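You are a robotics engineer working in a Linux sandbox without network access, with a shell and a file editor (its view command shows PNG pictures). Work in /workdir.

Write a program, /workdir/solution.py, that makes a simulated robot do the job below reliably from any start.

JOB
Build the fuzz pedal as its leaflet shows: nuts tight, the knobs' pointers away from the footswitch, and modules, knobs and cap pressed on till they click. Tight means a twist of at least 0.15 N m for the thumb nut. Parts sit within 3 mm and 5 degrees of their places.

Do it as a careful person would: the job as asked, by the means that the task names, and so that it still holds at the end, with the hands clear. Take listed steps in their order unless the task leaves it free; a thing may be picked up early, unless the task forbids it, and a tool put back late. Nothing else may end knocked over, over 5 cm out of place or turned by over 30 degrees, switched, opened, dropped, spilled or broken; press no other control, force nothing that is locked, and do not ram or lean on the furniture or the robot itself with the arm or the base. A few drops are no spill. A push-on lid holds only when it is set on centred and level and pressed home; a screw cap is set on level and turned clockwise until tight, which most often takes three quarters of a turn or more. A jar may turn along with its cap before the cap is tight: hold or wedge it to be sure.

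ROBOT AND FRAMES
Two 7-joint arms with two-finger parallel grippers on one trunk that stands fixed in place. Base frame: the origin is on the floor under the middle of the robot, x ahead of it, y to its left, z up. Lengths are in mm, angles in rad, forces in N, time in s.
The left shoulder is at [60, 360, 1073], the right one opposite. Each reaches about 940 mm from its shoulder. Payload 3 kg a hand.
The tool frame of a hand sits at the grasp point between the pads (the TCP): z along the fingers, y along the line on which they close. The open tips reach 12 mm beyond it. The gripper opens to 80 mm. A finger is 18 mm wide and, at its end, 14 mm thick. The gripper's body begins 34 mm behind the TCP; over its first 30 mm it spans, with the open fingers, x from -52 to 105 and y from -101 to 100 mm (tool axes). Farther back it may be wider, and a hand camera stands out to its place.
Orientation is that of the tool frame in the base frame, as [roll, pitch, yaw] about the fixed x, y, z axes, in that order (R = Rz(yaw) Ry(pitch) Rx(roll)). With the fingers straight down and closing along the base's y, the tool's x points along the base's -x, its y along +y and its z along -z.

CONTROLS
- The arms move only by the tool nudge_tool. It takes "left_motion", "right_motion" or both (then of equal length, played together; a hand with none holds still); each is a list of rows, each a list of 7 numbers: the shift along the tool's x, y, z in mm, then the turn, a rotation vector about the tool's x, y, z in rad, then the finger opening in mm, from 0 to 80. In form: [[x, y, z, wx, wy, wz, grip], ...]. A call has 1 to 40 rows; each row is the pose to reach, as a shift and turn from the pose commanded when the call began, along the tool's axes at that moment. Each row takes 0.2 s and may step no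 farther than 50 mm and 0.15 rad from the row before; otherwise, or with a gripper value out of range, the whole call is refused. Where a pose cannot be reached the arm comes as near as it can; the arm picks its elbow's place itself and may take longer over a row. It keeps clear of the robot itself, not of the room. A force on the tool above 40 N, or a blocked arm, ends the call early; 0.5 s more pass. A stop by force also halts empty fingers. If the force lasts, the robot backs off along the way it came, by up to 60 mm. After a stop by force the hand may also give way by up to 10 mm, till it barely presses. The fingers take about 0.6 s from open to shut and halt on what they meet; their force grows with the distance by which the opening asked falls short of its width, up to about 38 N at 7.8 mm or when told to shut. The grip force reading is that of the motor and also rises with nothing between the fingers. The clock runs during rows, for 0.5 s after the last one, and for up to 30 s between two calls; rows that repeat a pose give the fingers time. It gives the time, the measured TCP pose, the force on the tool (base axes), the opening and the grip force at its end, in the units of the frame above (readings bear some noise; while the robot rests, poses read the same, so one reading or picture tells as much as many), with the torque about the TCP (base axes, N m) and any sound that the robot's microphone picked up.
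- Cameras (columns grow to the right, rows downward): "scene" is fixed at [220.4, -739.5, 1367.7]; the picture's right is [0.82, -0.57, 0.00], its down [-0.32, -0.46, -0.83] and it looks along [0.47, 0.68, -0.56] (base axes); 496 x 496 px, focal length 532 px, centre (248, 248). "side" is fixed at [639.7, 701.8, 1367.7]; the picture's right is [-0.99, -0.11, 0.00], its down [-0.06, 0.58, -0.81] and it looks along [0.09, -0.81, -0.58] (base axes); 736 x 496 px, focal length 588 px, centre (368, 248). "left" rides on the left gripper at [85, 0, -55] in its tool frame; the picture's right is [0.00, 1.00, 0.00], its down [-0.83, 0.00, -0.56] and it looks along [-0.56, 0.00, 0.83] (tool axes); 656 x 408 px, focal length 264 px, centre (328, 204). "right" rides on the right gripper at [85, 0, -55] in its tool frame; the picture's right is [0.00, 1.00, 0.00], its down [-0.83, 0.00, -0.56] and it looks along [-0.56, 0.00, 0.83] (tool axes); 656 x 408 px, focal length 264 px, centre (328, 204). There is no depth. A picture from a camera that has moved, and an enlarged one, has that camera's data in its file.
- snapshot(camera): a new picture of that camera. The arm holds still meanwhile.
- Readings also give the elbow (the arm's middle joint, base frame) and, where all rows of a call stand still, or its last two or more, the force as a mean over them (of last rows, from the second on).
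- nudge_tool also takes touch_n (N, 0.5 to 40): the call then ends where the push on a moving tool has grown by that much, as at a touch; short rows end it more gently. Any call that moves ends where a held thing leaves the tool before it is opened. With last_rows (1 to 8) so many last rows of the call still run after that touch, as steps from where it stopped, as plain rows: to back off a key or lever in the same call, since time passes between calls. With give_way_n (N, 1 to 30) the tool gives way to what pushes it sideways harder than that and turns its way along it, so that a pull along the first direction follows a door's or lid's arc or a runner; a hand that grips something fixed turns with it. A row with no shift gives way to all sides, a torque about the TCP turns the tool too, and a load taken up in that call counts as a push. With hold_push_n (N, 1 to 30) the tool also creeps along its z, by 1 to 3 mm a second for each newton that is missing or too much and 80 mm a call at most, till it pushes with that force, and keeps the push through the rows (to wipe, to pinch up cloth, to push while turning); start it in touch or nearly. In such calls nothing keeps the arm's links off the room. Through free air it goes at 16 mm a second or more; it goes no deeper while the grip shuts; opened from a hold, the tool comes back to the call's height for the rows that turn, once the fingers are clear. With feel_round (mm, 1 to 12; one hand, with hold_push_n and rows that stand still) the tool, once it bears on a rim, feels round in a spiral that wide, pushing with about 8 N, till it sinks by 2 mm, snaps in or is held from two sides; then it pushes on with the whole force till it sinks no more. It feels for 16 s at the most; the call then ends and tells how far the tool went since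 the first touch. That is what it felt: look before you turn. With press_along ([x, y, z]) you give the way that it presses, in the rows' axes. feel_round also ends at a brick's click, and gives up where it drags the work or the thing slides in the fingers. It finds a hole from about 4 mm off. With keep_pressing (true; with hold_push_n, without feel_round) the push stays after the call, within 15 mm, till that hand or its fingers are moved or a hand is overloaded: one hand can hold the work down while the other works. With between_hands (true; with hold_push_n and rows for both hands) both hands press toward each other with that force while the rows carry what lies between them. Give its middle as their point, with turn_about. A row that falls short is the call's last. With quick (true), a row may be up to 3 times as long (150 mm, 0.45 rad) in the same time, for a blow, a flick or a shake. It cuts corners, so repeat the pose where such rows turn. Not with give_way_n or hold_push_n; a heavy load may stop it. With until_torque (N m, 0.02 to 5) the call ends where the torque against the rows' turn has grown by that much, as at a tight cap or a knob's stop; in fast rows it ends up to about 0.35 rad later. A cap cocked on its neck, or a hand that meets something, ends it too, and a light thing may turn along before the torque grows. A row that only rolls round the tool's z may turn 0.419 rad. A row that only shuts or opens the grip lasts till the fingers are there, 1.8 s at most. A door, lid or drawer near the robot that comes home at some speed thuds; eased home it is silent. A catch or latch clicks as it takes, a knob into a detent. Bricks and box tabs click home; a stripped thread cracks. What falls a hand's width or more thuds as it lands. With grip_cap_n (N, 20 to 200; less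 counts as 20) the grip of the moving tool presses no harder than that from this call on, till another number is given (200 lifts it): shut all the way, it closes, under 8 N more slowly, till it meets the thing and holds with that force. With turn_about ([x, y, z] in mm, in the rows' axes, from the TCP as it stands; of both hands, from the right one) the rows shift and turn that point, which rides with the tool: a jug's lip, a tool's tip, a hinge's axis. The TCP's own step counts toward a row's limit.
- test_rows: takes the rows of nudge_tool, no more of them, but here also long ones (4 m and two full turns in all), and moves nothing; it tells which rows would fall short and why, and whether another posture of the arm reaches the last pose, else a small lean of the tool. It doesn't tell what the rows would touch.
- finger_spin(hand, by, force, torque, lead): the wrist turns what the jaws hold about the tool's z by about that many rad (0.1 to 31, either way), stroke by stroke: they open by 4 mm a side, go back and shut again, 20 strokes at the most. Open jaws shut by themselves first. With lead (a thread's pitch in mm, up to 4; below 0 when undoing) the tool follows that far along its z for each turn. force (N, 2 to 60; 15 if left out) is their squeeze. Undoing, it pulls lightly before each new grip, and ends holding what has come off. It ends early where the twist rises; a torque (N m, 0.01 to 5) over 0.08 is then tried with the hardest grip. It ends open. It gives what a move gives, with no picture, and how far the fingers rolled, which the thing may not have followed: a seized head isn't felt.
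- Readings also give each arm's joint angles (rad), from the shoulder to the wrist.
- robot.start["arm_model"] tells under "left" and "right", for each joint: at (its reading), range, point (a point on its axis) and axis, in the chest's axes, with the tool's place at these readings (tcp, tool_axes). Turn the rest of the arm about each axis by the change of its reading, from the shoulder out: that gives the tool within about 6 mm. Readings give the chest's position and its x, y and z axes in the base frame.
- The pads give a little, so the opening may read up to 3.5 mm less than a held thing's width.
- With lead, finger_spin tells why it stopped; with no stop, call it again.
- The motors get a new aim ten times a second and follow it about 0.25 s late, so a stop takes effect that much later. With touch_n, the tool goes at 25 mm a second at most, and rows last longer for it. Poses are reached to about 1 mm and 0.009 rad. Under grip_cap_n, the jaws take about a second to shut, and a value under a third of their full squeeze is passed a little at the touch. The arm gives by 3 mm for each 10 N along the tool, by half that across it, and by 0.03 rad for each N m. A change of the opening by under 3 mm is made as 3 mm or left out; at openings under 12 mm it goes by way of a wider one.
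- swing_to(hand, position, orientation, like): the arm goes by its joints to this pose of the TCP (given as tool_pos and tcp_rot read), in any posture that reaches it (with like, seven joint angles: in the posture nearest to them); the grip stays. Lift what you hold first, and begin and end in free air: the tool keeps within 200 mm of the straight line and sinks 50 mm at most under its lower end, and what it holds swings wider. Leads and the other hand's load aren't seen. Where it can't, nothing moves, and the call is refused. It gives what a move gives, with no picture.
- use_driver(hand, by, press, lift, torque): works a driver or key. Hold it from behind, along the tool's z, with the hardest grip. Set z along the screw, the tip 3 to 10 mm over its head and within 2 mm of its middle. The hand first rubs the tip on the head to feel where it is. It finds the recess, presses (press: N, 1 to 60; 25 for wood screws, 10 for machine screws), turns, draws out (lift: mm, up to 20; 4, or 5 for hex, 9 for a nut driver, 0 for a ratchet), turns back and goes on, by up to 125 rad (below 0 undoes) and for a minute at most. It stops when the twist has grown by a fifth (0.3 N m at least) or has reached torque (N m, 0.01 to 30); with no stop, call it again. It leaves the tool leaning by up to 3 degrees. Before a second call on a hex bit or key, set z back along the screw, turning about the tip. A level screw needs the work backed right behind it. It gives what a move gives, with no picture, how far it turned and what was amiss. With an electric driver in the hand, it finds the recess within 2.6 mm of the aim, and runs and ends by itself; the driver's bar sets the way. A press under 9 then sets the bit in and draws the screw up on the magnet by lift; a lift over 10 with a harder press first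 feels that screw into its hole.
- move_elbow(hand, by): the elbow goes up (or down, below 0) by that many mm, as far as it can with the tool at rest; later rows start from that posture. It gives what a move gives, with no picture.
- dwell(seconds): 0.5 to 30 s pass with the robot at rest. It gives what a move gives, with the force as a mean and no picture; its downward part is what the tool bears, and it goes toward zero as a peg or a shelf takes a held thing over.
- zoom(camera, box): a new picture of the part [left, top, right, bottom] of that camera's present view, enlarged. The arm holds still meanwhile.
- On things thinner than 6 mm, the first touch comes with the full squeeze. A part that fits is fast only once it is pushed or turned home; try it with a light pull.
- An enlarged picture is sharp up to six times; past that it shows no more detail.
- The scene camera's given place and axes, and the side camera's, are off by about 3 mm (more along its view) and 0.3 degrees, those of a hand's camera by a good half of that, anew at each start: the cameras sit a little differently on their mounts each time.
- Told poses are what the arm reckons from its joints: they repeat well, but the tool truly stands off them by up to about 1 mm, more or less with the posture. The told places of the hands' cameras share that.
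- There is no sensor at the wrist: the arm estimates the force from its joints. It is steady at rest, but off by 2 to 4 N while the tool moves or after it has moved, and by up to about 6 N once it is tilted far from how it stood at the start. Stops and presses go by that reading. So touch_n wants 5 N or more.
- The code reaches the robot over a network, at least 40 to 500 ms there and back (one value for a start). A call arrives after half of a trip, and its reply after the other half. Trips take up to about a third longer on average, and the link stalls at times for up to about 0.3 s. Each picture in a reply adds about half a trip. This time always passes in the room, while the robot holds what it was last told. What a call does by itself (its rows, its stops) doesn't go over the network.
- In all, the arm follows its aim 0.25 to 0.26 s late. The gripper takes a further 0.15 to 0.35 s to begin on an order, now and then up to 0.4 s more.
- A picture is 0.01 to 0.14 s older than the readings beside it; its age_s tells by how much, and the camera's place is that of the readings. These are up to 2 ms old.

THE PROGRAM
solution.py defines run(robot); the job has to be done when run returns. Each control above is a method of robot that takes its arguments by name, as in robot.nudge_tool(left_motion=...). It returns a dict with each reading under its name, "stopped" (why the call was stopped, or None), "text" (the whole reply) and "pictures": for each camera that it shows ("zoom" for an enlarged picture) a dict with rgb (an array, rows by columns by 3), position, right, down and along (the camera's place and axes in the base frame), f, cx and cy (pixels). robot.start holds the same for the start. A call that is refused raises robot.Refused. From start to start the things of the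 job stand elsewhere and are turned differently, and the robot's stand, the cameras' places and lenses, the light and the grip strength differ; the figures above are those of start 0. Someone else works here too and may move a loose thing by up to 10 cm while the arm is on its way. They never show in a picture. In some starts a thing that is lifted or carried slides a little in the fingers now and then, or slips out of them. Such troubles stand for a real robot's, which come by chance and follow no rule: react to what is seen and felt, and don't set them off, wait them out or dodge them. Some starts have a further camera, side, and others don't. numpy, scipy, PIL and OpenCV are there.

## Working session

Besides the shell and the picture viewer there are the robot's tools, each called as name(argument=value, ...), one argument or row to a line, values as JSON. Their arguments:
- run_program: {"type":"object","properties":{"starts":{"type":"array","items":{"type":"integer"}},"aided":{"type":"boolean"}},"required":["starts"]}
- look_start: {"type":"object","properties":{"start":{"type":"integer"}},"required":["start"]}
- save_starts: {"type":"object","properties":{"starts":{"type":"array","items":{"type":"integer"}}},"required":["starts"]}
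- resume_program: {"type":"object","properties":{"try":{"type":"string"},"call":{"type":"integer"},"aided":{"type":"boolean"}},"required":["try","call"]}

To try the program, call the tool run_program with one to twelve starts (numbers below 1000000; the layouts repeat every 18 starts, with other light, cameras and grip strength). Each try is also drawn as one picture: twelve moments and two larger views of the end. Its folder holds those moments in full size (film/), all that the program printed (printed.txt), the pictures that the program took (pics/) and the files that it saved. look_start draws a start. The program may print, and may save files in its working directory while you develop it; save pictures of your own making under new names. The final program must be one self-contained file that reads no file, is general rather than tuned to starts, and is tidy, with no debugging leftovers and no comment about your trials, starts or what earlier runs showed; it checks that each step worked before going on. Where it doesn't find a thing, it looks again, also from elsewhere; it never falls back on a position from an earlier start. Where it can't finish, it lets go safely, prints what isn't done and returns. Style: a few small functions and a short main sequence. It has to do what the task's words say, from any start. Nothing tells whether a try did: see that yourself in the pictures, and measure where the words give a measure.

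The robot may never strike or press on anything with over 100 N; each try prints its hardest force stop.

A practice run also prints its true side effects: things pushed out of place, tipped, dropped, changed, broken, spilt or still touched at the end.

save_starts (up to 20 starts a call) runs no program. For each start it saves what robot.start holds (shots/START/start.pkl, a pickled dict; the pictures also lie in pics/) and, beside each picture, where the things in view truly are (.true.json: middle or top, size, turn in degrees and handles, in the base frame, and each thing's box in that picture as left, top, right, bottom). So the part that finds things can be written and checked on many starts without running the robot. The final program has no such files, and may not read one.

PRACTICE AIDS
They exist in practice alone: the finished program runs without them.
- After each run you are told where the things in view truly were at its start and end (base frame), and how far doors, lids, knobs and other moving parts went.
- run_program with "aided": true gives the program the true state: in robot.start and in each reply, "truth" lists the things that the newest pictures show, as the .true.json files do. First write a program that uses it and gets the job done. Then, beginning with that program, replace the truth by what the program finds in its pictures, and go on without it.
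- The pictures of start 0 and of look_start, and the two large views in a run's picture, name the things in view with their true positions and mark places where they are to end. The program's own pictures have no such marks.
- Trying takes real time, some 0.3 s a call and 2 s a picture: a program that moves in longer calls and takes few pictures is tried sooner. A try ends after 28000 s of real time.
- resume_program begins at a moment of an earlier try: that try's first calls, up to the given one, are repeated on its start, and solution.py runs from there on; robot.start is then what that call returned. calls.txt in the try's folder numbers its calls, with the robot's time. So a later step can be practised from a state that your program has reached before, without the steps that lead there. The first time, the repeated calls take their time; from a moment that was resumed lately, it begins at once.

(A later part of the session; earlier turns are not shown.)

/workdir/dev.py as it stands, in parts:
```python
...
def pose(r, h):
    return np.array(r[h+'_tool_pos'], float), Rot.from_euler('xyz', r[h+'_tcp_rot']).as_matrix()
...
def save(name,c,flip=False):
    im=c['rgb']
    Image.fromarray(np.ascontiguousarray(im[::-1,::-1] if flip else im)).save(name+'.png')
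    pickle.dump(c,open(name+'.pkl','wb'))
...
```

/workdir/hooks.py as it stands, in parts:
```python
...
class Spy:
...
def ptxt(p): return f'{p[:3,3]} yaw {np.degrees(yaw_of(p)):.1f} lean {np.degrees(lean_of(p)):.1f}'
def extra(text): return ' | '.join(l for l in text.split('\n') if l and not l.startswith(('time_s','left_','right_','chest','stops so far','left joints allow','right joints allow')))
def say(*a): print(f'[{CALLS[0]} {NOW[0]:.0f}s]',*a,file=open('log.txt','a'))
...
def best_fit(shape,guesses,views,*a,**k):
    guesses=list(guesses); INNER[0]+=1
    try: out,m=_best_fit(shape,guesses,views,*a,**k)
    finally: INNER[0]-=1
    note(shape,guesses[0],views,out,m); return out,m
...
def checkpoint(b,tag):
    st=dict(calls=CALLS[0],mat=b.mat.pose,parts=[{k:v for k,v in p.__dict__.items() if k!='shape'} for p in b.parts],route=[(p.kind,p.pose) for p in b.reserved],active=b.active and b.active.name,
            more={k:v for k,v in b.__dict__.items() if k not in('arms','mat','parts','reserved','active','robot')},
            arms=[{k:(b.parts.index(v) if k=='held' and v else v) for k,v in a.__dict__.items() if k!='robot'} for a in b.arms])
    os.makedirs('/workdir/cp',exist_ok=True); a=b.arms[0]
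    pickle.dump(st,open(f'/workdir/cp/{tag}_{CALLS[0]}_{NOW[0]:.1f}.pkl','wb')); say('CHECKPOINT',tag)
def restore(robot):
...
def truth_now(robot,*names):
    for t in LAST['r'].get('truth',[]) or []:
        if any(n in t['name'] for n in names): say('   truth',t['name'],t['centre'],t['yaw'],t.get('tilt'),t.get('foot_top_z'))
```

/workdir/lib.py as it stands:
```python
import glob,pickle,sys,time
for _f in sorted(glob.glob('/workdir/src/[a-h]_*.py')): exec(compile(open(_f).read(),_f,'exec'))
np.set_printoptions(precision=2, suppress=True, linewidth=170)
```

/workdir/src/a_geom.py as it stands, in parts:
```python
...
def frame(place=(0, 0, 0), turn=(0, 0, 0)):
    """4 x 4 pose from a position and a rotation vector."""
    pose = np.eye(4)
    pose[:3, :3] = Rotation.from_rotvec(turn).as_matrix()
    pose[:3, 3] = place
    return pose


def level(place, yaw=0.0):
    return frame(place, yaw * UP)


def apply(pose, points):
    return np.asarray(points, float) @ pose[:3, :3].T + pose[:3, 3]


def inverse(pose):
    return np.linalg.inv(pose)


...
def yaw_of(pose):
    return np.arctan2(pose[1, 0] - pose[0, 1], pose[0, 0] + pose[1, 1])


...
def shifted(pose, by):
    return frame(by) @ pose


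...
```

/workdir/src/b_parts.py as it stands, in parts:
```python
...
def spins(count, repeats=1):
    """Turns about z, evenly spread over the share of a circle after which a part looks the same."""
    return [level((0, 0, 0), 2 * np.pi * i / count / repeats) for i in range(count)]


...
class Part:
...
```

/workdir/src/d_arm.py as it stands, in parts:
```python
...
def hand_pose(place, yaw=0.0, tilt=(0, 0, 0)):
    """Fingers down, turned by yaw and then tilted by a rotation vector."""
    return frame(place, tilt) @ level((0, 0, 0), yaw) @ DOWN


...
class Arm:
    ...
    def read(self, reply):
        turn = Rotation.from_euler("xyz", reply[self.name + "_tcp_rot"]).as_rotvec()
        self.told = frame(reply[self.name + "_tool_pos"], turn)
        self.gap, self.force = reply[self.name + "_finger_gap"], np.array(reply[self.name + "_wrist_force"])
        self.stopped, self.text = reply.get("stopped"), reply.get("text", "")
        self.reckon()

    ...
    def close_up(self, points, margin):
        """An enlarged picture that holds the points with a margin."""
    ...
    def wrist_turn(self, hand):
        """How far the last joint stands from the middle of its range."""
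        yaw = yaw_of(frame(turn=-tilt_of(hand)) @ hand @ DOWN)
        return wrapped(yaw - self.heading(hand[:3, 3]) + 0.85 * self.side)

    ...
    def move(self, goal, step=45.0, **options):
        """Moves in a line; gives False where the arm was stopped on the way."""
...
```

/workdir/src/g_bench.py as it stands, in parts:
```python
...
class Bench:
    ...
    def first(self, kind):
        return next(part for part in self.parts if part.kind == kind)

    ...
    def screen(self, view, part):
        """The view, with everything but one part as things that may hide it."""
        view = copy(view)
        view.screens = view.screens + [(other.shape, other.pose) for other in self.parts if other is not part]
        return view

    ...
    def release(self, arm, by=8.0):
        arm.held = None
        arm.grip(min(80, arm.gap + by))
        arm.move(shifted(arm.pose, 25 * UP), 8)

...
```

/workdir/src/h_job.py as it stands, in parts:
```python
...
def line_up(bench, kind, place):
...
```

View /workdir/v/a.png

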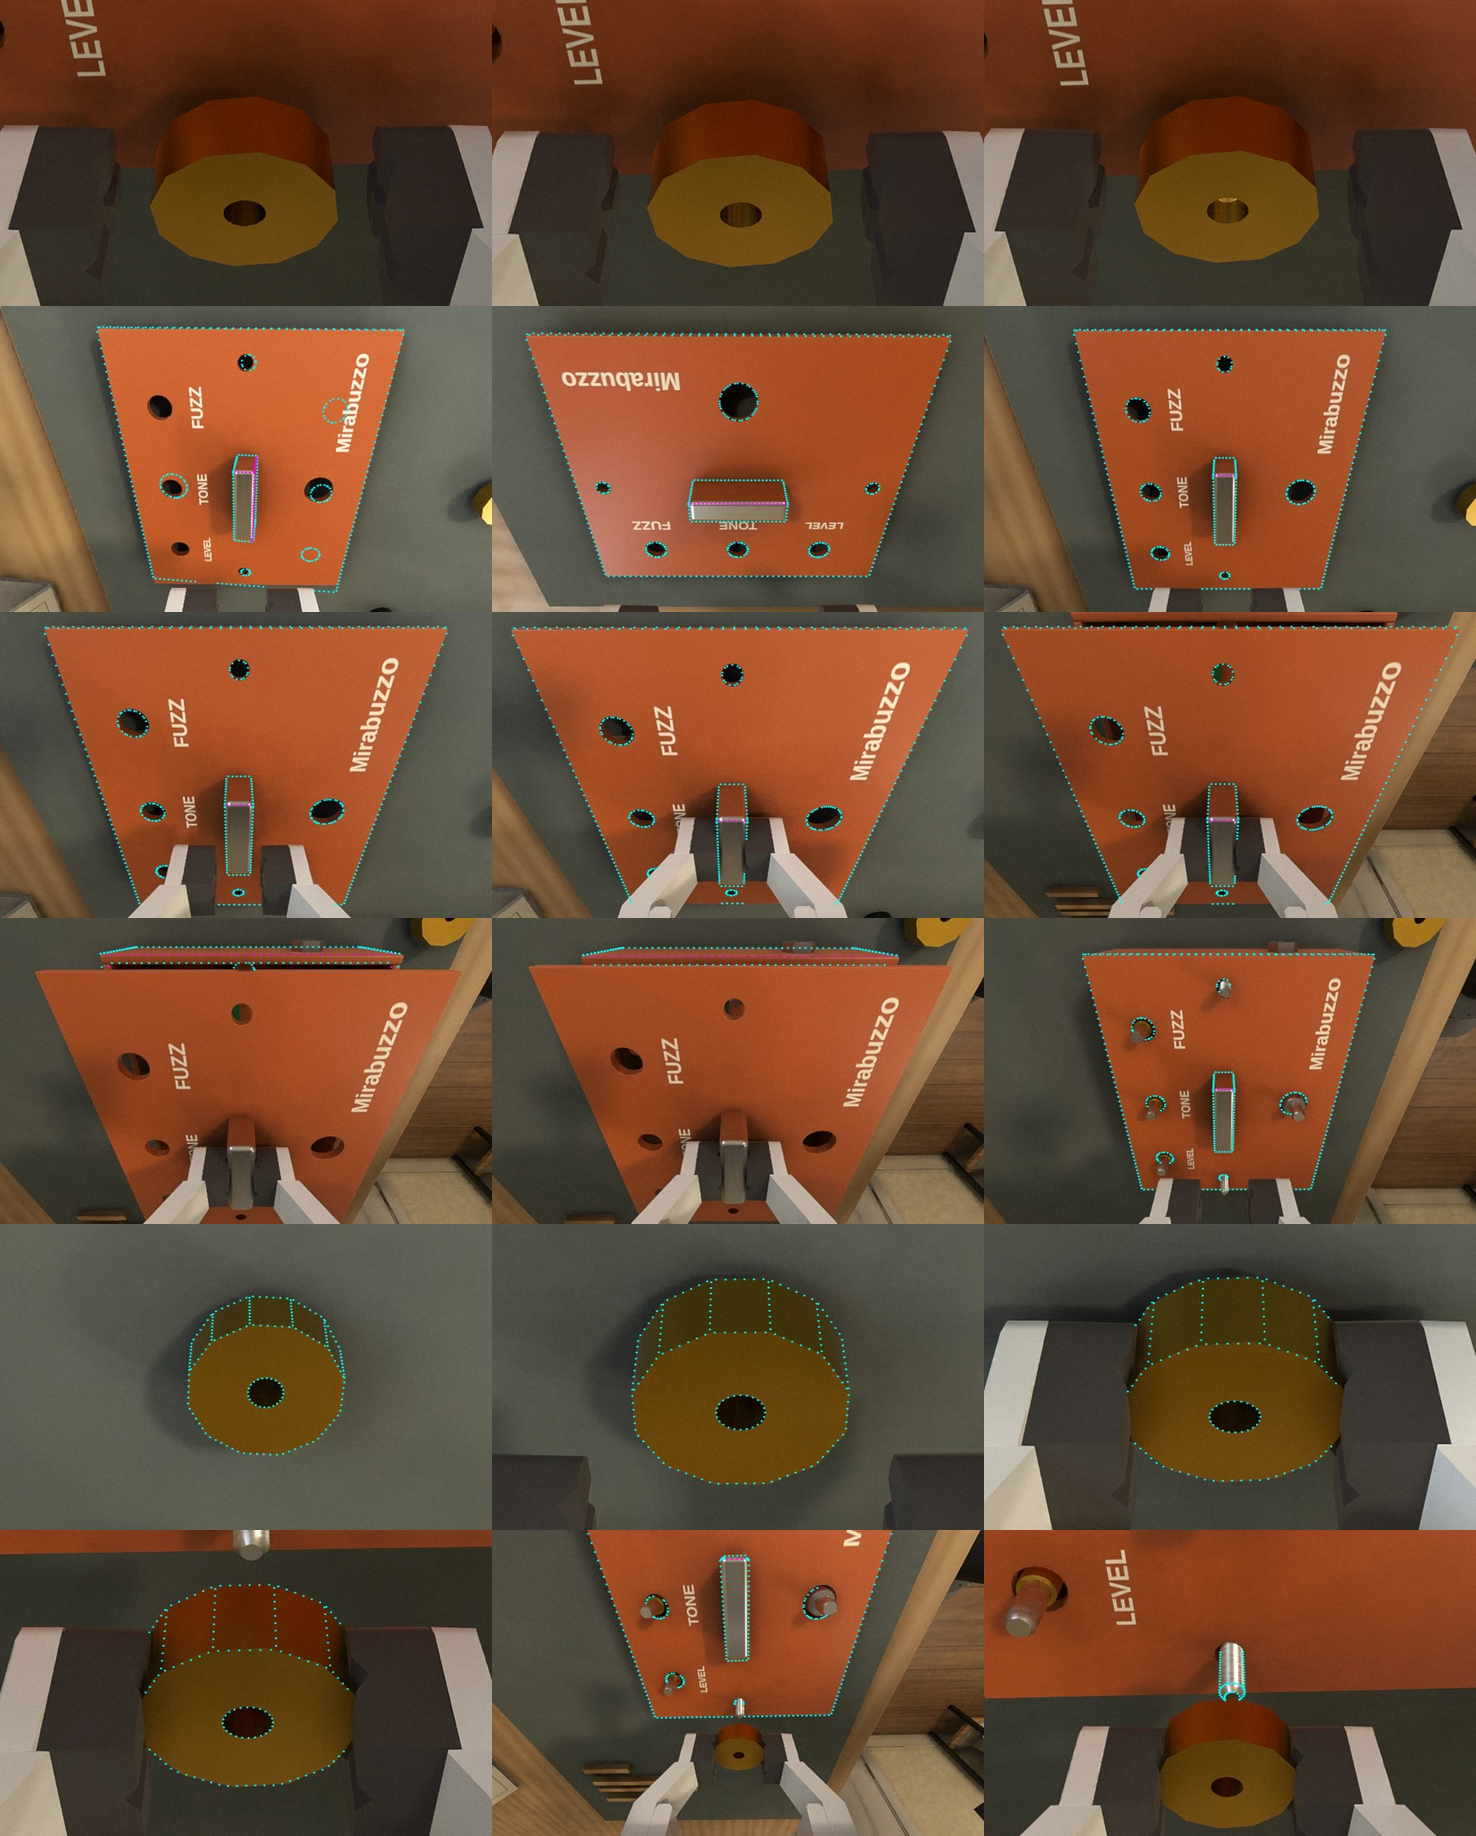

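```bash
cd /workdir && cat > solution.py <<'EOF'
exec(open('/workdir/lib.py').read()); exec(open('/workdir/hooks.py').read())
def run(robot):
    robot=Spy(robot); b=restore(robot); L,R=b.arms; LIMIT[0]=30
    arm=b.active; part=arm.held; owner=b.first('case'); z0=arm.pose[2,3]-5.12; arm.held=None
    for i in range(3):
        t=time.time()
        arm.read(robot.finger_spin(hand=arm.name,by=31,lead=0.8,torque=0.07)); say(time.time()-t,extra(arm.text),LAST['r']['right_ft_torque'],arm.gap,arm.stopped,[k for k in LAST['r']]); say('LEFT',arm.pose[2,3]-z0,ptxt(arm.pose))
        Image.fromarray(arm.close_up(apply(owner.pose@level(SEATS['nut'][1][0]),part.shape.corners),10).rgb).save(f'n{i}.png'); truth_now(0,'nut','case')
        if 'rolled: 31' not in arm.text and 'rolled: 30' not in arm.text: break
    arm.opening=arm.gap; checkpoint(b,'spun')
EOF
```

```text
(no output)
```

resume_program(
  try="020_start2",
  call=278,
  aided=true,
)

```text
start 2: the program ran to its end; ended at 537 s after 2 calls; force stops 0; side effects: none; picture: runs/021_start2/film.png
truly, at the start (base frame, mm): nine volt battery middle [641.0, 305.0, 757.0], turned 154.0 degrees; circuit board middle [788.0, 346.0, 770.0], turned 110.0 degrees; pedal lid middle [823.0, -259.0, 767.0], turned -90.0 degrees; red clipping module middle [635.0, 156.0, 754.0], turned -32.0 degrees; yellow clipping module middle [751.0, 203.0, 754.0], turned 68.0 degrees; thumb nut middle [684.0, -250.0, 754.0], turned 94.0 degrees; thumb nut middle [620.0, -59.0, 754.0], turned 123.0 degrees; pedal knob middle [610.0, -124.0, 756.0], turned -173.0 degrees; pedal knob middle [719.0, -140.0, 756.0], turned 162.0 degrees; pedal knob middle [734.0, -379.0, 756.0], turned -146.0 degrees; footswitch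 cap middle [612.0, -351.0, 754.0], turned -56.0 degrees; pedal board middle [753.0, -14.0, 748.0], turned -90.0 degrees; pedal case middle [808.0, -14.0, 776.0], turned -90.0 degrees
truly, at the end (base frame, mm): nine volt battery middle [662.0, 42.0, 763.0], turned -90.0 degrees; circuit board middle [694.0, 2.0, 782.0], turned -90.0 degrees; pedal lid middle [693.0, 3.0, 798.0], turned -90.0 degrees; red clipping module middle [709.0, 23.0, 771.0], turned -90.0 degrees; yellow clipping module middle [709.0, -19.0, 771.0], turned -90.0 degrees; thumb nut middle [695.0, 63.0, 800.0], turned -60.0 degrees; thumb nut middle [601.0, -84.0, 754.0], turned 101.0 degrees; pedal knob middle [610.0, -124.0, 756.0], turned -173.0 degrees; pedal knob middle [719.0, -140.0, 756.0], turned 162.0 degrees; pedal knob middle [734.0, -379.0, 756.0], turned -146.0 degrees; footswitch cap middle [612.0, -351.0, 754.0], turned -56.0 degrees; pedal case middle [692.0, 3.0, 776.0], turned -91.0 degrees; pedal board middle [753.0, -15.0, 748.0], turned -90.0 degrees; pedal leaflet middle [1084.0, 33.0, 873.0], turned -96.0 degrees
```

```bash
cd /workdir; cut -c1-600 runs/021_start2/log.txt
```

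```text
[278 477s] RESTORED /workdir/cp/nuton_278_477.4.pkl
[279 537s] 156.14905667304993 fingers rolled: 15.533 | strokes: 6 [0.27, -0.08, 0.1] 35.8 None ['stopped', 'text', 'time_s', 'left_tool_pos', 'left_tcp_rot', 'left_wrist_force', 'left_mean force', 'left_ft_torque', 'left_finger_gap', 'left_grip_force', 'left_joint angles', 'left_elbow', 'right_tool_pos', 'right_tcp_rot', 'right_wrist_force', 'right_mean force', 'right_ft_torque', 'right_finger_gap', 'right_grip_force', 'right_joint angles', 'right_elbow', 'chest position', 'chest axes', 'stops so far', 'fingers rolled', 'strokes', 'truth', 'pictures']
[279 537s] LEFT 4.519999999999982 [693.32  62.87 810.51] yaw 48.7 lean 179.4
[280 537s]    truth thumb nut [695.0, 63.0, 800.0] -60.0 0 [794.0, 807.0]
[280 537s]    truth thumb nut [601.0, -84.0, 754.0] 101.0 0 [748.0, 761.0]
[280 537s]    truth pedal case [692.0, 3.0, 776.0] -91.0 0 [748.0, 804.0]
[280 537s] CHECKPOINT spun
```

```bash
cd /workdir && cat > solution.py <<'EOF'
exec(open('/workdir/lib.py').read()); exec(open('/workdir/hooks.py').read())
def run(robot):
    robot=Spy(robot); b=restore(robot); L,R=b.arms; LIMIT[0]=30
    arm=b.active; owner=b.first('case'); z0=805.99; sh=SHAPES['nut']; seat=owner.pose@level(SEATS['nut'][1][0])
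    nut=Part('nut',level(seat[:3,3]+3.5*UP,yaw_of(arm.pose@DOWN)))
    def see():
        v=arm.close_up(apply(nut.pose,sh.corners),6)
        nut.pose,m=best_fit(sh,[nut.pose@s for s in spins(3,12)],[v],[1.5,1.5,1.5,.005,.005,.2],2); truth_now(0,'case'); say([ (t['centre'],t['yaw'],t['foot_top_z']) for t in LAST['r']['truth'] if 'nut' in t['name'] and t['centre'][2]>780])
    see(); arm.opening=33
    hands=[nut.pose@s@hand_pose((0,0,16.5),np.pi/2) for s in spins(12)]
    hands=[hand_pose(h[:3,3],yaw_of(h@DOWN)) for h in hands]
    start=min(hands,key=lambda h:abs(arm.wrist_turn(h)-2.3)); arm.go(start)
    for i in range(8):
        t=time.time(); ang=np.linspace(0,1.5*np.pi,13)
        rows=[[0,0,0,0,0,a,0] for a in ang]+[[0,0,0,0,0,a,33] for a in ang[::-1]]
        arm.read(robot.nudge_tool(right_motion=rows,hold_push_n=10,until_torque=0.2)); say(f'{time.time()-t:.0f}s',extra(arm.text),LAST['r']['right_ft_torque'],arm.force,arm.gap,arm.stopped); say('LEFT',arm.pose[2,3]-z0,ptxt(arm.pose),arm.wrist_turn(arm.pose))
        see()
        if arm.stopped: break
        arm.slack=frame(); arm.go(hand_pose(nut.pose[:3,3]+16.5*UP,yaw_of(start@DOWN)))
    checkpoint(b,'tight')
EOF
```

```text
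(no output)
```

resume_program(
  try="021_start2",
  call=280,
  aided=true,
)

```text
start 2: the program ran to its end; ended at 554 s after 5 calls; force stops 1, the hardest at 40 N; side effects: fz lid is still touched; picture: runs/022_start2/film.png
truly, at the start (base frame, mm): nine volt battery middle [641.0, 305.0, 757.0], turned 154.0 degrees; circuit board middle [788.0, 346.0, 770.0], turned 110.0 degrees; pedal lid middle [823.0, -259.0, 767.0], turned -90.0 degrees; red clipping module middle [635.0, 156.0, 754.0], turned -32.0 degrees; yellow clipping module middle [751.0, 203.0, 754.0], turned 68.0 degrees; thumb nut middle [684.0, -250.0, 754.0], turned 94.0 degrees; thumb nut middle [620.0, -59.0, 754.0], turned 123.0 degrees; pedal knob middle [610.0, -124.0, 756.0], turned -173.0 degrees; pedal knob middle [719.0, -140.0, 756.0], turned 162.0 degrees; pedal knob middle [734.0, -379.0, 756.0], turned -146.0 degrees; footswitch cap middle [612.0, -351.0, 754.0], turned -56.0 degrees; pedal board middle [753.0, -14.0, 748.0], turned -90.0 degrees; pedal case middle [808.0, -14.0, 776.0], turned -90.0 degrees
truly, at the end (base frame, mm): circuit board middle [695.0, 2.0, 782.0], turned -91.0 degrees; pedal lid middle [693.0, 2.0, 798.0], turned -91.0 degrees; thumb nut middle [696.0, 63.0, 800.0], turned 31.0 degrees; thumb nut middle [601.0, -84.0, 754.0], turned 101.0 degrees; pedal knob middle [610.0, -124.0, 756.0], turned -173.0 degrees; pedal knob middle [719.0, -140.0, 756.0], turned 162.0 degrees; pedal knob middle [734.0, -379.0, 756.0], turned -146.0 degrees; footswitch cap middle [612.0, -351.0, 754.0], turned -56.0 degrees; pedal case middle [693.0, 2.0, 776.0], turned -91.0 degrees; pedal board middle [753.0, -15.0, 748.0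], turned -90.0 degrees; pedal leaflet middle [1084.0, 33.0, 873.0], turned -96.0 degrees
```

```bash
cd /workdir; cut -c1-500 runs/022_start2/log.txt
```

```text
[280 537s] RESTORED /workdir/cp/spun_280_537.0.pkl
[281 537s]   fit nut 1 m 0.47 [693.83  61.43 792.1 ] yaw -57.8 lean 0.0 d [ 0.64  0.64 -1.29] [ 0.04 -0.01 24.03]
[281 537s]    truth pedal case [692.0, 3.0, 776.0] -91.0 0 [748.0, 804.0]
[281 537s] [([695.0, 63.0, 800.0], -60.0, [794.0, 807.0])]
[282 542s]     r 20 [694.29  61.4  808.91] e [ 0.63 -0.84 -0.52] [ 5. -5.  1.] F [-2.  -0.5 -2.7] g 33 32.8  
[283 547s]     r 21 [694.19  61.1  808.21] e [ 0.37 -0.32 -0.39] [ 5.  2. -1.] F [-2.2 -0.5 -1.3] g 33 32.8  
[284 554s] 23s stopped in row 15 (right hand): the force on the tool passed its limit at 40 N (the readings are from after the stop); the commanded pose is now the measured one [-0.02, -0.27, 0.07] [-1.8  0.  -0.5] 32.9 stopped in row 15 (right hand): the force on the tool passed its limit at 40 N (the readings are from after the stop); the commanded pose is now the measured one
[284 554s] LEFT -3.6838539748886205 [693.59  60.5  802.31] yaw -18.1 lean 179.9 -2.445599526588596
[285 554s]   fit nut 1 m 0.86 [695.09  62.29 792.08] yaw -47.1 lean 0.0 d [ 1.27  0.87 -0.01] [-0.07  0.02 10.74]
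[285 554s]    truth pedal case [693.0, 2.0, 776.0] -91.0 0 [748.0, 804.0]
[285 554s] [([696.0, 63.0, 800.0], 31.0, [793.0, 806.0])]
[285 554s] CHECKPOINT tight
```

```bash
cd /workdir && python - <<'EOF'
s=open('solution.py').read()
s=s.replace("rows=[[0,0,0,0,0,a,0] for a in ang]+[[0,0,0,0,0,a,33] for a in ang[::-1]]","rows=[[0,0,0,0,0,0,0],[0,0,4,0,0,0,0]]+[[0,0,4,0,0,a,0] for a in ang]+[[0,0,0.6,0,0,ang[-1],0]]*2+[[0,0,0.6,0,0,a,33] for a in ang[::-1]]")
s=s.replace("hold_push_n=10,","")
s=s.replace("        arm.slack=frame(); arm.go(hand_pose(nut.pose[:3,3]+16.5*UP,yaw_of(start@DOWN)))\n","")
open('solution.py','w').write(s)
EOF
```

```text
(no output)
```

resume_program(
  try="021_start2",
  call=280,
  aided=true,
)

```text
start 2: the program ran to its end; ended at 586 s after 13 calls; force stops 0; side effects: fz nut0 is still touched; picture: runs/023_start2/film.png
truly, at the start (base frame, mm): nine volt battery middle [641.0, 305.0, 757.0], turned 154.0 degrees; circuit board middle [788.0, 346.0, 770.0], turned 110.0 degrees; pedal lid middle [823.0, -259.0, 767.0], turned -90.0 degrees; red clipping module middle [635.0, 156.0, 754.0], turned -32.0 degrees; yellow clipping module middle [751.0, 203.0, 754.0], turned 68.0 degrees; thumb nut middle [684.0, -250.0, 754.0], turned 94.0 degrees; thumb nut middle [620.0, -59.0, 754.0], turned 123.0 degrees; pedal knob middle [610.0, -124.0, 756.0], turned -173.0 degrees; pedal knob middle [719.0, -140.0, 756.0], turned 162.0 degrees; pedal knob middle [734.0, -379.0, 756.0], turned -146.0 degrees; footswitch cap middle [612.0, -351.0, 754.0], turned -56.0 degrees; pedal board middle [753.0, -14.0, 748.0], turned -90.0 degrees; pedal case middle [808.0, -14.0, 776.0], turned -90.0 degrees
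truly, at the end (base frame, mm): circuit board middle [695.0, 1.0, 782.0], turned -91.0 degrees; pedal lid middle [693.0, 2.0, 798.0], turned -91.0 degrees; thumb nut middle [695.0, 62.0, 798.0], turned 151.0 degrees; thumb nut middle [601.0, -84.0, 754.0], turned 101.0 degrees; pedal knob middle [610.0, -124.0, 756.0], turned -173.0 degrees; pedal knob middle [719.0, -140.0, 756.0], turned 162.0 degrees; pedal knob middle [734.0, -379.0, 756.0], turned -146.0 degrees; footswitch cap middle [612.0, -351.0, 754.0], turned -56.0 degrees; pedal case middle [693.0, 2.0, 776.0], turned -91.0 degrees; pedal board middle [753.0, -15.0, 748.0], turned -90.0 degrees; pedal leaflet middle [1084.0, 33.0, 873.0], turned -96.0 degrees
```

```bash
cd /workdir; cut -c1-500 runs/023_start2/log.txt
```

```text
[280 537s] RESTORED /workdir/cp/spun_280_537.0.pkl
[281 537s]   fit nut 1 m 0.35 [693.76  61.19 792.04] yaw -58.8 lean 0.0 d [ 0.58  0.4  -1.35] [ 0.02 -0.01 23.09]
[281 537s]    truth pedal case [692.0, 3.0, 776.0] -91.0 0 [748.0, 804.0]
[281 537s] [([695.0, 63.0, 800.0], -60.0, [794.0, 807.0])]
[282 542s]     r 20 [694.09  62.   809.21] e [ 0.46 -0.09 -0.17] [7. 0. 3.] F [-1.9 -0.9 -2.8] g 33 32.8  
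[283 547s]     r 20 [694.39  61.1  808.31] e [ 0.63 -0.08 -0.23] [ 4. -4. -0.] F [-1.1 -1.1 -1.2] g 33 32.8  
[284 555s] 27s  [0.05, -0.12, 0.05] [-1.3 -0.9 -1. ] 32.9 None
[284 555s] LEFT 1.5161460251113112 [694.29  60.6  807.51] yaw 162.8 lean 179.8 2.252984176292915
[285 555s]   fit nut 1 m 0.87 [694.19  62.1  791.88] yaw -43.5 lean 0.1 d [ 0.43  0.91 -0.16] [ 0.05 -0.01 15.25]
[285 555s]    truth pedal case [692.0, 2.0, 776.0] -91.0 0 [748.0, 804.0]
[285 555s] [([695.0, 63.0, 800.0], 31.0, [793.0, 806.0])]
[286 564s] 26s  [-0.08, -0.31, 0.12] [-1.8  0.7 -1.2] 32.9 None
[286 564s] LEFT 1.3749465267640062 [693.71  61.24 807.36] yaw 163.7 lean 179.7 2.2481430118363184
[287 564s]   fit nut 1 m 0.86 [693.12  61.83 791.3 ] yaw -44.0 lean 0.1 d [-1.07 -0.28 -0.57] [ 0.05 -0.02 -0.46]
[287 564s]    truth pedal case [692.0, 2.0, 776.0] -90.0 0 [748.0, 804.0]
[287 564s] [([694.0, 63.0, 799.0], 121.0, [793.0, 806.0])]
[288 572s] 19s  [-0.37, -0.12, 0.05] [0.1 1.9 0.4] 32.9 None
[288 572s] LEFT 0.44885539714516653 [694.18  60.84 806.44] yaw -176.2 lean 179.8 2.2547611759395405
[289 572s]   fit nut 1 m 0.86 [694.11  61.4  790.88] yaw -14.2 lean 0.1 d [ 0.99 -0.43 -0.43] [ 0.02 -0.03 29.77]
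[289 572s]    truth pedal case [692.0, 2.0, 776.0] -91.0 0 [748.0, 804.0]
[289 572s] [([695.0, 62.0, 798.0], -148.0, [792.0, 805.0])]
[290 581s] 23s  [0.02, -0.21, -0.07] [-1.3 -1.2 -1.8] 32.9 None
[290 581s] LEFT -0.07888339068313144 [694.21  61.17 805.91] yaw -115.6 lean 179.8 2.254321829680066
[291 581s]   fit nut 1 m 0.86 [694.16  61.03 790.44] yaw -12.4 lean 0.2 d [ 0.05 -0.37 -0.44] [ 0.03 -0.02  1.83]
[291 581s]    truth pedal case [692.0, 1.0, 776.0] -91.0 0 [748.0, 804.0]
[291 581s] [([695.0, 62.0, 798.0], -57.0, [791.0, 804.0])]
[292 586s] 14s stopped in row 12 (right hand): the torque grew by the amount asked; the commanded pose is now the measured one [-0.02, 0.02, 0.14] [ 0.1 -0.2 -1.1] 23.9 stopped in row 12 (right hand): the torque grew by the amount asked; the commanded pose is now the measured one
[292 586s] LEFT -0.15137939413182266 [694.78  60.52 805.84] yaw 18.0 lean 179.7 -0.41141961975210517
[293 586s]   fit nut 1 m 0.84 [694.19  61.47 790.08] yaw -5.1 lean 0.2 d [ 0.03  0.44 -0.36] [-0.02 -0.01  7.25]
[293 586s]    truth pedal case [693.0, 2.0, 776.0] -91.0 0 [748.0, 804.0]
[293 586s] [([695.0, 62.0, 797.0], 151.0, [791.0, 804.0])]
[293 586s] CHECKPOINT tight
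```

```bash
cd /workdir && cat > solution.py <<'EOF'
exec(open('/workdir/lib.py').read()); exec(open('/workdir/hooks.py').read())
def tr(name): say('   truth',[(t['centre'],t['yaw'],t['tilt'],t['foot_top_z']) for t in LAST['r'].get('truth',[]) if name in t['name'] and t['centre'][2]>775])
def run(robot):
    robot=Spy(robot); b=restore(robot); L,R=b.arms; LIMIT[0]=110
    arm=b.active; owner=b.first('case'); sh=SHAPES['nut']; seat=owner.pose@level(SEATS['nut'][1][0])
    nut=next(p for p in b.parts if p.kind=='nut' and p.pose[2,3]>780); nut.pose=seat; nut.mounted=True
    arm.read(robot.nudge_tool(right_motion=[[0,0,5,0,0,0,0]]*3)); say(LAST['r']['right_ft_torque'],arm.force)
    for i in range(16):
        arm.read(robot.nudge_tool(right_motion=[[0,0,0,0,0,0.04,0]]*2)); say(extra(arm.text),LAST['r']['right_ft_torque'],arm.force,arm.gap,ptxt(arm.pose))
        if i%3==2: arm.close_up(apply(nut.pose,sh.corners),60); tr('nut'); tr('case')
        if LAST['r']['right_ft_torque'][2]>1.1 or 'crack' in arm.text: break
    arm.read(robot.nudge_tool(right_motion=[[0,0,-5,0,0,-0.02,0]]*2)); arm.slack=frame(); b.release(arm)
    for kind,place in (('knob',SEATS['knob'][1][0]),('cap',SEATS['cap'][1][0])):
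        arm,part,owner,hand=line_up(b,kind,place); checkpoint(b,kind+'over'); tr(kind)
        for f in (6,12,18,24,30,36):
            arm.move(hand(-14),.5,touch_n=f); say('LEFT',arm.pose[:3,3]-hand(0)[:3,3])
            if 'heard' in arm.text: break
        Image.fromarray(arm.close_up(apply(part.pose,part.shape.corners),15).rgb).save(f'{kind}.png'); tr(kind)
        b.release(arm); part.mounted=True; part.pose=owner.pose@level(np.subtract(place,(0,0,12)))
        v=b.screen(arm.close_up(apply(part.pose,part.shape.corners),8),part)
        part.pose,m=best_fit(part.shape,[shifted(part.pose,w*UP) for w in (-3,0,3)],[v],[2,2,4,.02,.02,.1]); say('REL',ptxt(inverse(b.first('case').pose)@part.pose)); tr(kind); tr('case'); checkpoint(b,kind)
EOF
```

```text
(no output)
```

resume_program(
  try="023_start2",
  call=293,
  aided=true,
)

```text
start 2: the program crashed; ended at 591 s after 5 calls; force stops 0; side effects: fz nut0 is still touched; picture: runs/024_start2/film.png
truly, at the start (base frame, mm): nine volt battery middle [641.0, 305.0, 757.0], turned 154.0 degrees; circuit board middle [788.0, 346.0, 770.0], turned 110.0 degrees; pedal lid middle [823.0, -259.0, 767.0], turned -90.0 degrees; red clipping module middle [635.0, 156.0, 754.0], turned -32.0 degrees; yellow clipping module middle [751.0, 203.0, 754.0], turned 68.0 degrees; thumb nut middle [684.0, -250.0, 754.0], turned 94.0 degrees; thumb nut middle [620.0, -59.0, 754.0], turned 123.0 degrees; pedal knob middle [610.0, -124.0, 756.0], turned -173.0 degrees; pedal knob middle [719.0, -140.0, 756.0], turned 162.0 degrees; pedal knob middle [734.0, -379.0, 756.0], turned -146.0 degrees; footswitch cap middle [612.0, -351.0, 754.0], turned -56.0 degrees; pedal board middle [753.0,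 -14.0, 748.0], turned -90.0 degrees; pedal case middle [808.0, -14.0, 776.0], turned -90.0 degrees
truly, at the end (base frame, mm): circuit board middle [695.0, 1.0, 782.0], turned -91.0 degrees; pedal lid middle [693.0, 2.0, 798.0], turned -91.0 degrees; thumb nut middle [695.0, 62.0, 797.0], turned 144.0 degrees; thumb nut middle [601.0, -84.0, 754.0], turned 101.0 degrees; pedal knob middle [610.0, -124.0, 756.0], turned -173.0 degrees; pedal knob middle [719.0, -140.0, 756.0], turned 162.0 degrees; pedal knob middle [734.0, -379.0, 756.0], turned -146.0 degrees; footswitch cap middle [612.0, -351.0, 754.0], turned -56.0 degrees; pedal case middle [693.0, 2.0, 776.0], turned -91.0 degrees; pedal board middle [753.0, -15.0, 748.0], turned -90.0 degrees; pedal leaflet middle [1084.0, 33.0, 873.0], turned -96.0 degrees
Traceback (most recent call last):
  File "solution.py", line 11, in run
    if LAST['r']['right_ft_torque'][2]>1.1 or 'crack' in arm.text: break
       ~~~~~~~~~^^^^^^^^^^^^^^^^^^^
KeyError: 'right_ft_torque'
```

```bash
cd /workdir; cut -c1-260 runs/024_start2/log.txt
```

```text
[293 586s] RESTORED /workdir/cp/tight_293_585.8.pkl
[294 587s] [-0.09, 0.01, 0.15] [-3.6 -2.5  6.8]
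[295 588s]  [-0.11, -0.07, 0.19] [-4.6 -3.3  7.4] 23.9 [694.64  61.58 805.85] yaw -24.7 lean 179.4
[296 589s]  [-0.06, 0.02, 0.18] [-3.9 -2.3  7.6] 23.9 [694.64  61.58 805.85] yaw -13.9 lean 179.6
[297 590s]  [-0.12, 0.01, 0.21] [-4.2 -2.8  7.8] 23.9 [694.74  61.68 805.85] yaw -8.3 lean 179.5
[298 590s]    truth [([695.0, 62.0, 797.0], 144.0, 0, [791.0, 804.0])]
[298 590s]    truth [([693.0, 2.0, 776.0], -91.0, 0, [748.0, 804.0])]
```

```bash
cd /workdir && python - <<'EOF'
s=open('solution.py').read()
a=s.index("    for i in range(16):"); e=s.index("    arm.read(robot.nudge_tool(right_motion=[[0,0,-5")
s=s[:a]+"""    for i in range(14):
        arm.read(robot.nudge_tool(right_motion=[[0,0,0,0,0,0.06,0]]+[[0,0,0,0,0,0.12,0]]*2)); tq=LAST['r']['right_ft_torque']; say(extra(arm.text),tq,arm.force,arm.gap,arm.pose[:3,3],arm.wrist_turn(arm.pose))
        if i%2: arm.close_up(apply(nut.pose,sh.corners),60); tr('nut'); tr('case')
        if tq[2]>1.1 or 'crack' in arm.text or arm.wrist_turn(arm.pose)<-2.5: break
"""+s[e:]
open('solution.py','w').write(s)
EOF
```

```text
(no output)
```

resume_program(
  try="023_start2",
  call=293,
  aided=true,
)

```text
start 2: the program ran to its end; ended at 695 s after 72 calls; force stops 0; side effects: none; picture: runs/025_start2/film.png
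truly, at the start (base frame, mm): nine volt battery middle [641.0, 305.0, 757.0], turned 154.0 degrees; circuit board middle [788.0, 346.0, 770.0], turned 110.0 degrees; pedal lid middle [823.0, -259.0, 767.0], turned -90.0 degrees; red clipping module middle [635.0, 156.0, 754.0], turned -32.0 degrees; yellow clipping module middle [751.0, 203.0, 754.0], turned 68.0 degrees; thumb nut middle [684.0, -250.0, 754.0], turned 94.0 degrees; thumb nut middle [620.0, -59.0, 754.0], turned 123.0 degrees; pedal knob middle [610.0, -124.0, 756.0], turned -173.0 degrees; pedal knob middle [719.0, -140.0, 756.0], turned 162.0 degrees; pedal knob middle [734.0, -379.0, 756.0], turned -146.0 degrees; footswitch cap middle [612.0, -351.0, 754.0], turned -56.0 degrees; pedal board middle [753.0, -14.0, 748.0], turned -90.0 degrees; pedal case middle [808.0, -14.0, 776.0], turned -90.0 degrees
truly, at the end (base frame, mm): circuit board middle [695.0, 2.0, 782.0], turned -91.0 degrees; pedal lid middle [693.0, 2.0, 798.0], turned -91.0 degrees; thumb nut middle [695.0, 62.0, 797.0], turned 78.0 degrees; thumb nut middle [601.0, -84.0, 754.0], turned 101.0 degrees; pedal knob middle [610.0, -124.0, 756.0], turned -173.0 degrees; pedal knob middle [719.0, -140.0, 756.0], turned 162.0 degrees; pedal knob middle [734.0, 44.0, 801.0], turned -91.0 degrees; footswitch cap middle [656.0, 3.0, 801.0], turned -31.0 degrees; pedal case middle [693.0, 2.0, 776.0], turned -91.0 degrees; pedal board middle [753.0, -14.0, 748.0], turned -90.0 degrees; pedal leaflet middle [1084.0, 33.0, 873.0], turned -96.0 degrees
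```

```bash
cd /workdir; cut -c1-240 runs/025_start2/log.txt
```

```text
[293 586s] RESTORED /workdir/cp/tight_293_585.8.pkl
[294 587s] [-0.09, 0.01, 0.15] [-3.6 -2.5  6.8]
[295 588s]  [0.01, 0.04, 0.16] [-3.3 -2.6  6.7] 23.9 [694.64  61.48 805.85] -0.5296067221817986
[296 590s]  [-0.07, -0.09, 0.13] [-4.8 -3.5  9.4] 23.9 [694.64  61.48 805.85] -0.6476194694808544
[297 590s]    truth [([695.0, 62.0, 797.0], 137.0, 0, [791.0, 804.0])]
[297 590s]    truth [([693.0, 2.0, 776.0], -91.0, 0, [748.0, 804.0])]
[298 591s]  [-0.04, 0.02, 0.16] [-4.8 -3.2  9. ] 23.9 [694.34  61.75 805.25] -0.7691153587564372
[299 592s]  [-0.05, -0.08, 0.05] [-4.7 -3.6  9.2] 23.9 [694.44  61.95 805.05] -0.888265833359013
[300 592s]    truth [([696.0, 62.0, 797.0], 123.0, 0, [791.0, 804.0])]
[300 592s]    truth [([693.0, 2.0, 776.0], -91.0, 0, [748.0, 804.0])]
[301 594s]  [-0.09, -0.26, 0.14] [-5.7 -3.4  8.5] 23.9 [694.78  61.55 805.48] -1.0101092587027507
[302 595s]  [-0.17, -0.42, 0.2] [-6.9 -2.3  8.6] 23.9 [694.88  61.55 805.48] -1.1270368807125184
[303 595s]    truth [([696.0, 62.0, 797.0], 110.0, 0, [791.0, 804.0])]
[303 595s]    truth [([693.0, 2.0, 776.0], -91.0, 0, [748.0, 804.0])]
[304 597s]  [-0.02, -0.22, 0.19] [-2.9 -1.5  6.7] 23.8 [695.    61.97 805.19] -1.2476765386469004
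[305 598s]  [-0.18, -0.18, 0.05] [-0.9 -0.2  4.9] 23.5 [695.3   61.97 804.79] -1.373444524271143
[306 598s]    truth [([696.0, 62.0, 797.0], 104.0, 0, [791.0, 804.0])]
[306 598s]    truth [([693.0, 2.0, 776.0], -91.0, 0, [748.0, 804.0])]
[307 600s]  [0.03, -0.22, -0.14] [-2.2 -0.8  5.5] 22.8 [695.5   61.78 804.51] -1.494158399674082
[308 601s]  [0.15, -0.32, 0.3] [-1.5 -0.6  3.9] 22.4 [695.5   61.68 804.21] -1.6050630725183235
[309 601s]    truth [([696.0, 62.0, 797.0], 102.0, 0, [791.0, 804.0])]
[309 601s]    truth [([693.0, 2.0, 776.0], -91.0, 0, [748.0, 804.0])]
[310 602s]  [0.02, -0.2, 0.3] [-1.3 -1.   4.6] 22.4 [695.49  61.57 804.34] -1.7261916287144343
[311 604s]  [-0.09, -0.35, 0.38] [-2.1  0.4  4.7] 22.4 [695.49  61.47 804.24] -1.841093653095399
[312 604s]    truth [([696.0, 62.0, 797.0], 90.0, 0, [791.0, 804.0])]
[312 604s]    truth [([693.0, 2.0, 776.0], -91.0, 0, [748.0, 804.0])]
[313 605s]  [-0.22, -0.04, 0.35] [-1.5  0.2  5.3] 22.4 [695.45  61.65 804.14] -1.9582546197362802
[314 606s]  [0.06, -0.42, 0.38] [ 1.2 -0.2  2. ] 22.6 [695.35  61.55 804.04] -2.0822206624516704
[315 606s]    truth [([696.0, 62.0, 797.0], 78.0, 0, [791.0, 804.0])]
[315 606s]    truth [([693.0, 2.0, 776.0], -91.0, 0, [748.0, 804.0])]
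[317 609s]     r 2 [694.39  61.46 805.74] e [ 0.1 -0.1  1.6] [-0.  0. -0.] F [-0.3 -0.6 -1.8] g 30.4 30.4  
[318 611s]     r 6 [694.49  61.56 831.44] e [0.1 0.1 0.7] [-0.  0. -0.] F [ 0.1 -0.3 -1.9] g 30.4 30.4  
[319 614s]     r 12 [ 734.99 -381.14  828.94] e [-1.02 -0.66  0.42] [ 0. -3. -4.] F [-1.  -0.4 -2.6] g 24.8 24.4  
[320 614s]   fit knob 1 m 0.94 [ 732.09 -379.21  747.12] yaw -56.5 lean 2.7 d [ 0.67 -0.31 -1.31] [ 1.2   2.39 -1.3 ]
[321 616s]     r 3 [ 731.59 -379.39  808.86] e [-1.17  0.16  0.5 ] [-2. -1. -3.] F [ 0.7 -1.1 -0.8] g 24.8 24.4  
[322 618s]     r 6 [ 732.89 -378.99  783.66] e [0.13 0.56 0.3 ] [-2. -1. -3.] F [-1.  -1.  -0.5] g 24.8 24.4 {'touch_n': 10} 
[323 618s]   fit knob 2 m 0.94 [ 732.06 -379.34  746.99] yaw -55.6 lean 2.9 d [-0.01 -0.15 -0.14] [0.2  0.09 0.94]
[324 620s]     r 5 [ 732.49 -379.67  775.04] e [-0.28  0.06 -0.18] [ 6. -0. -2.] F [-0.4 -0.6 -0.5] g 24.8 24.4 {'touch_n': 8} 
[325 622s]     r 6 [ 732.59 -379.67  763.14] e [-0.18  0.06 -0.08] [ 6. -0. -2.] F [-0.6 -1.1  0.1] g 24.8 24.4 {'touch_n': 8} 
[326 623s]     r 2 [ 732.69 -379.87  763.24] e [ 0.1 -0.2  0.1] [-0. -0.  0.] F [-0.5 -1.6 -0.5] g 0.0 17.6  
[327 623s]   fit knob 1 m 0.88 [ 732.16 -379.18  747.58] yaw -55.7 lean 1.3 d [-0.26  0.22  0.17] [-0.78 -1.59 -0.08]
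[328 626s]     r 7 [ 732.7  -379.46  827.94] e [-0.2  0.3 -0.1] [-0.  0. -0.] F [-0.9  0.3 -2.3] g 0.0 17.6  
[329 629s]     r 12 [730.9   42.04 831.44] e [-0.48 -0.25 -0.57] [ 2. -5.  3.] F [-1.4 -1.  -1.9] g 0.0 17.6  
[330 629s]   fit knob 1 m 0.97 [730.89  41.67 815.01] yaw 0.6 lean 0.5 d [ 0.2   0.14 -0.2 ] [-0.08 -0.33  0.21]
[331 629s]   fit lid 1 m 0.61 [691.37   1.86 787.14] yaw -0.4 lean 0.1 d [0.01 1.6  0.25] [-0.07 -0.   -0.61]
[332 631s]     r 3 [731.24  43.71 832.09] e [-0.44  0.39 -0.32] [-3.  6.  4.] F [-1.6 -1.8 -2.1] g 0.0 17.6  
[333 632s]     r 4 [730.94  43.71 826.29] e [-0.74  0.39 -0.12] [-2. -3. -4.] F [-1.7 -0.8 -0.5] g 0.0 17.6 {'touch_n': 8} 
[334 632s]   fit board 1 m 0.76 [691.01   1.33 759.91] yaw -0.7 lean 0.0 d [ 0.04 -0.08 -0.35] [-0.01  0.02 -0.45]
[335 635s]     r 5 [732.02  43.08 821.75] e [ 0.09  0.18 -0.42] [-1.  1.  6.] F [-2.4  0.  -0.4] g 0.0 17.6 {'touch_n': 8} 
[335 635s] CHECKPOINT knobover
[335 635s]    truth [([733.0, 44.0, 815.0], -91.0, 1, [806.0, 823.0])]
[336 642s]     r 38 [732.32  43.08 809.05] e [0.36 0.13 6.01] [-0.  1.  4.] F [-2.2 -1.3  1.1] g 0.0 17.6 {'touch_n': 6} stopped in row 33 (right hand): TOUCH; 's line, as far along as the tool got
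[336 642s] LEFT [ 0.39  0.18 -0.12]
[337 647s]     r 30 [732.42  43.38 808.85] e [ 0.49  0.48 13.68] [-0.  0. -3.] F [-1.9 -1.4  1.4] g 0.0 17.6 {'touch_n': 12} stopped in row 18 (right hand): TOUCH; 's line, as far along as the tool got
[337 647s] LEFT [ 0.49  0.48 -0.32]
[338 652s]     r 30 [732.52  43.28 807.75] e [ 0.59  0.38 12.58] [ 3. -5. -3.] F [-2.3 -1.4  0.9] g 0.0 17.6 {'touch_n': 18} heard: snap | stopped in row 27 (right hand): TOUCH; 's line, as far along as the tool got
[338 652s] LEFT [ 0.59  0.38 -1.42]
[339 652s]    truth [([734.0, 44.0, 801.0], -91.0, 0, [792.0, 809.0])]
[340 654s]     r 2 [732.11  42.37 807.27] e [-0.2 -0.9 -0.5] [-1.  5.  5.] F [-2.5 -0.1 -1. ] g 25.6 25.6  
[341 656s]     r 6 [732.31  42.27 831.87] e [ 0.2 -0.1 -0.4] [ 0. -0.  0.] F [-1.7 -1.3 -2.2] g 25.6 25.6  
[342 656s]   fit knob 1 m 0.92 [731.29  42.78 792.02] yaw -0.2 lean 0.5 d [-0.28  0.01  2.14] [-0.41 -0.17  0.51]
[342 656s] REL [39.31 41.62 44.18] yaw 0.7 lean 0.4
[342 656s]    truth [([733.0, 44.0, 801.0], -90.0, 0, [793.0, 809.0])]
[342 656s]    truth [([692.0, 2.0, 776.0], -91.0, 0, [748.0, 804.0])]
[342 656s] CHECKPOINT knob
[343 660s]     r 12 [ 613.91 -352.74  829.81] e [-0.05 -0.92  0.91] [-4.  1. -1.] F [-0.8 -0.1 -0.6] g 30.1 29.6  
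[344 660s]   fit cap 1 m 0.73 [ 610.65 -352.14  746.91] yaw -0.1 lean 0.0 d [ 0.56 -0.1  -1.5 ] [-0.    0.   -0.05]
[345 662s]     r 3 [ 610.54 -352.25  808.31] e [-0.11 -0.11  0.79] [-4.  7.  0.] F [-0.9  0.1  0.2] g 30.1 29.6  
[346 664s]     r 6 [ 611.14 -351.95  782.71] e [0.49 0.19 0.19] [-1.  0.  2.] F [-0.8 -1.3  1. ] g 30.1 29.6 {'touch_n': 10} 
[347 664s]   fit cap 2 m 0.79 [ 610.81 -351.93  746.56] yaw 3.7 lean 0.1 d [ 0.15  0.21 -0.35] [ 0.02 -0.08  3.79]
[348 666s]     r 5 [ 610.75 -352.14  774.43] e [-0.03 -0.2   0.27] [-1.  0.  3.] F [-0.1 -1.5  0. ] g 30.1 29.6 {'touch_n': 8} 
[349 668s]     r 7 [ 611.25 -352.44  762.13] e [ 0.47 -0.5  -0.03] [-1.  0.  3.] F [-0.9 -1.2  0.3] g 30.1 29.6 {'touch_n': 8} 
[350 669s]     r 2 [ 611.25 -352.44  762.13] e [0. 0. 0.] [ 0. -0. -0.] F [-1.1 -1.2  0.3] g 0.0 23.0  
[351 669s]   fit cap 1 m 0.93 [ 611.22 -351.97  746.48] yaw 4.0 lean 0.9 d [-0.2   0.06 -0.29] [ 0.57 -0.78  0.04]
[352 671s]     r 7 [ 611.22 -352.49  829.17] e [-0.1 -0.4  0.7] [ 1.  1. -0.] F [-0.8 -2.  -0.6] g 0.0 23.0  
[353 674s]     r 10 [654.32   1.51 832.77] e [ 0.01 -0.45  0.96] [ 2.  2. -0.] F [-0.6 -0.4 -0.3] g 0.0 23.0  
[354 674s]   fit cap 1 m 0.99 [654.21   1.28 816.65] yaw 29.2 lean 0.8 d [ 0.05  0.07 -0.08] [ 0.61 -0.37 -0.01]
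[355 674s]   fit lid 1 m 0.58 [691.69   1.24 786.96] yaw -0.6 lean 0.0 d [ 0.35 -0.53  0.16] [0.   0.05 0.26]
[356 676s]     r 3 [654.29   0.86 832.09] e [-0.44 -0.41 -0.06] [ 0. -5.  2.] F [-0.5 -0.3 -0.6] g 0.0 23.0  
[357 678s]     r 4 [654.99   0.96 826.49] e [ 0.26 -0.31  0.34] [-2.  4.  3.] F [-1.1 -1.5 -0.5] g 0.0 23.0 {'touch_n': 8} 
[358 678s]   fit board 1 m 0.78 [691.61   1.95 759.21] yaw -0.5 lean 0.1 d [ 0.37  1.13 -0.87] [ 0.    0.1  -0.04]
[359 680s]     r 5 [655.43   2.38 821.32] e [ 0.44 -0.08  0.08] [ 2. -2.  3.] F [-1.6 -1.1 -0.3] g 0.0 23.0 {'touch_n': 8} 
[359 680s] CHECKPOINT capover
[359 680s]    truth [([656.0, 3.0, 814.0], -31.0, 2, [807.0, 820.0])]
[360 687s]     r 38 [655.43   2.68 809.92] e [0.34 0.24 7.28] [ 2. -2.  2.] F [-0.2 -0.7  1.7] g 0.0 23.0 {'touch_n': 6} stopped in row 30 (right hand): TOUCH; 's line, as far along as the tool got
[360 687s] LEFT [ 0.44  0.22 -1.32]
[361 691s]     r 28 [655.23   2.58 808.92] e [ 0.24  0.12 11.68] [ 1. -3.  5.] F [-1.1 -1.8 -0.1] g 0.0 23.0 {'touch_n': 12} heard: snap | stopped in row 17 (right hand): TOUCH; 's line, as far along as the tool got
[361 691s] LEFT [ 0.24  0.12 -2.32]
[362 691s]    truth [([656.0, 3.0, 801.0], -31.0, 0, [795.0, 808.0])]
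[363 693s]     r 2 [655.18   2.53 809.33] e [0.1 0.1 0.3] [ 2.  3. -9.] F [ 0.4 -1.4  0.3] g 31.0 31.0  
[364 695s]     r 6 [655.88   2.53 834.33] e [0.7 0.  0. ] [-0. -0.  0.] F [ 0.4 -1.2 -2.2] g 31.0 31.0  
[365 695s]   fit cap 1 m 1.00 [654.94   2.04 793.36] yaw -3.3 lean 0.6 d [ 0.22 -0.28  1.09] [ 0.48 -0.38 -2.79]
[365 695s] REL [-37.04  -0.77  46.29] yaw -2.6 lean 0.6
[365 695s]    truth [([656.0, 3.0, 801.0], -31.0, 0, [795.0, 808.0])]
[365 695s]    truth [([693.0, 2.0, 776.0], -91.0, 0, [748.0, 804.0])]
[365 695s] CHECKPOINT cap
```

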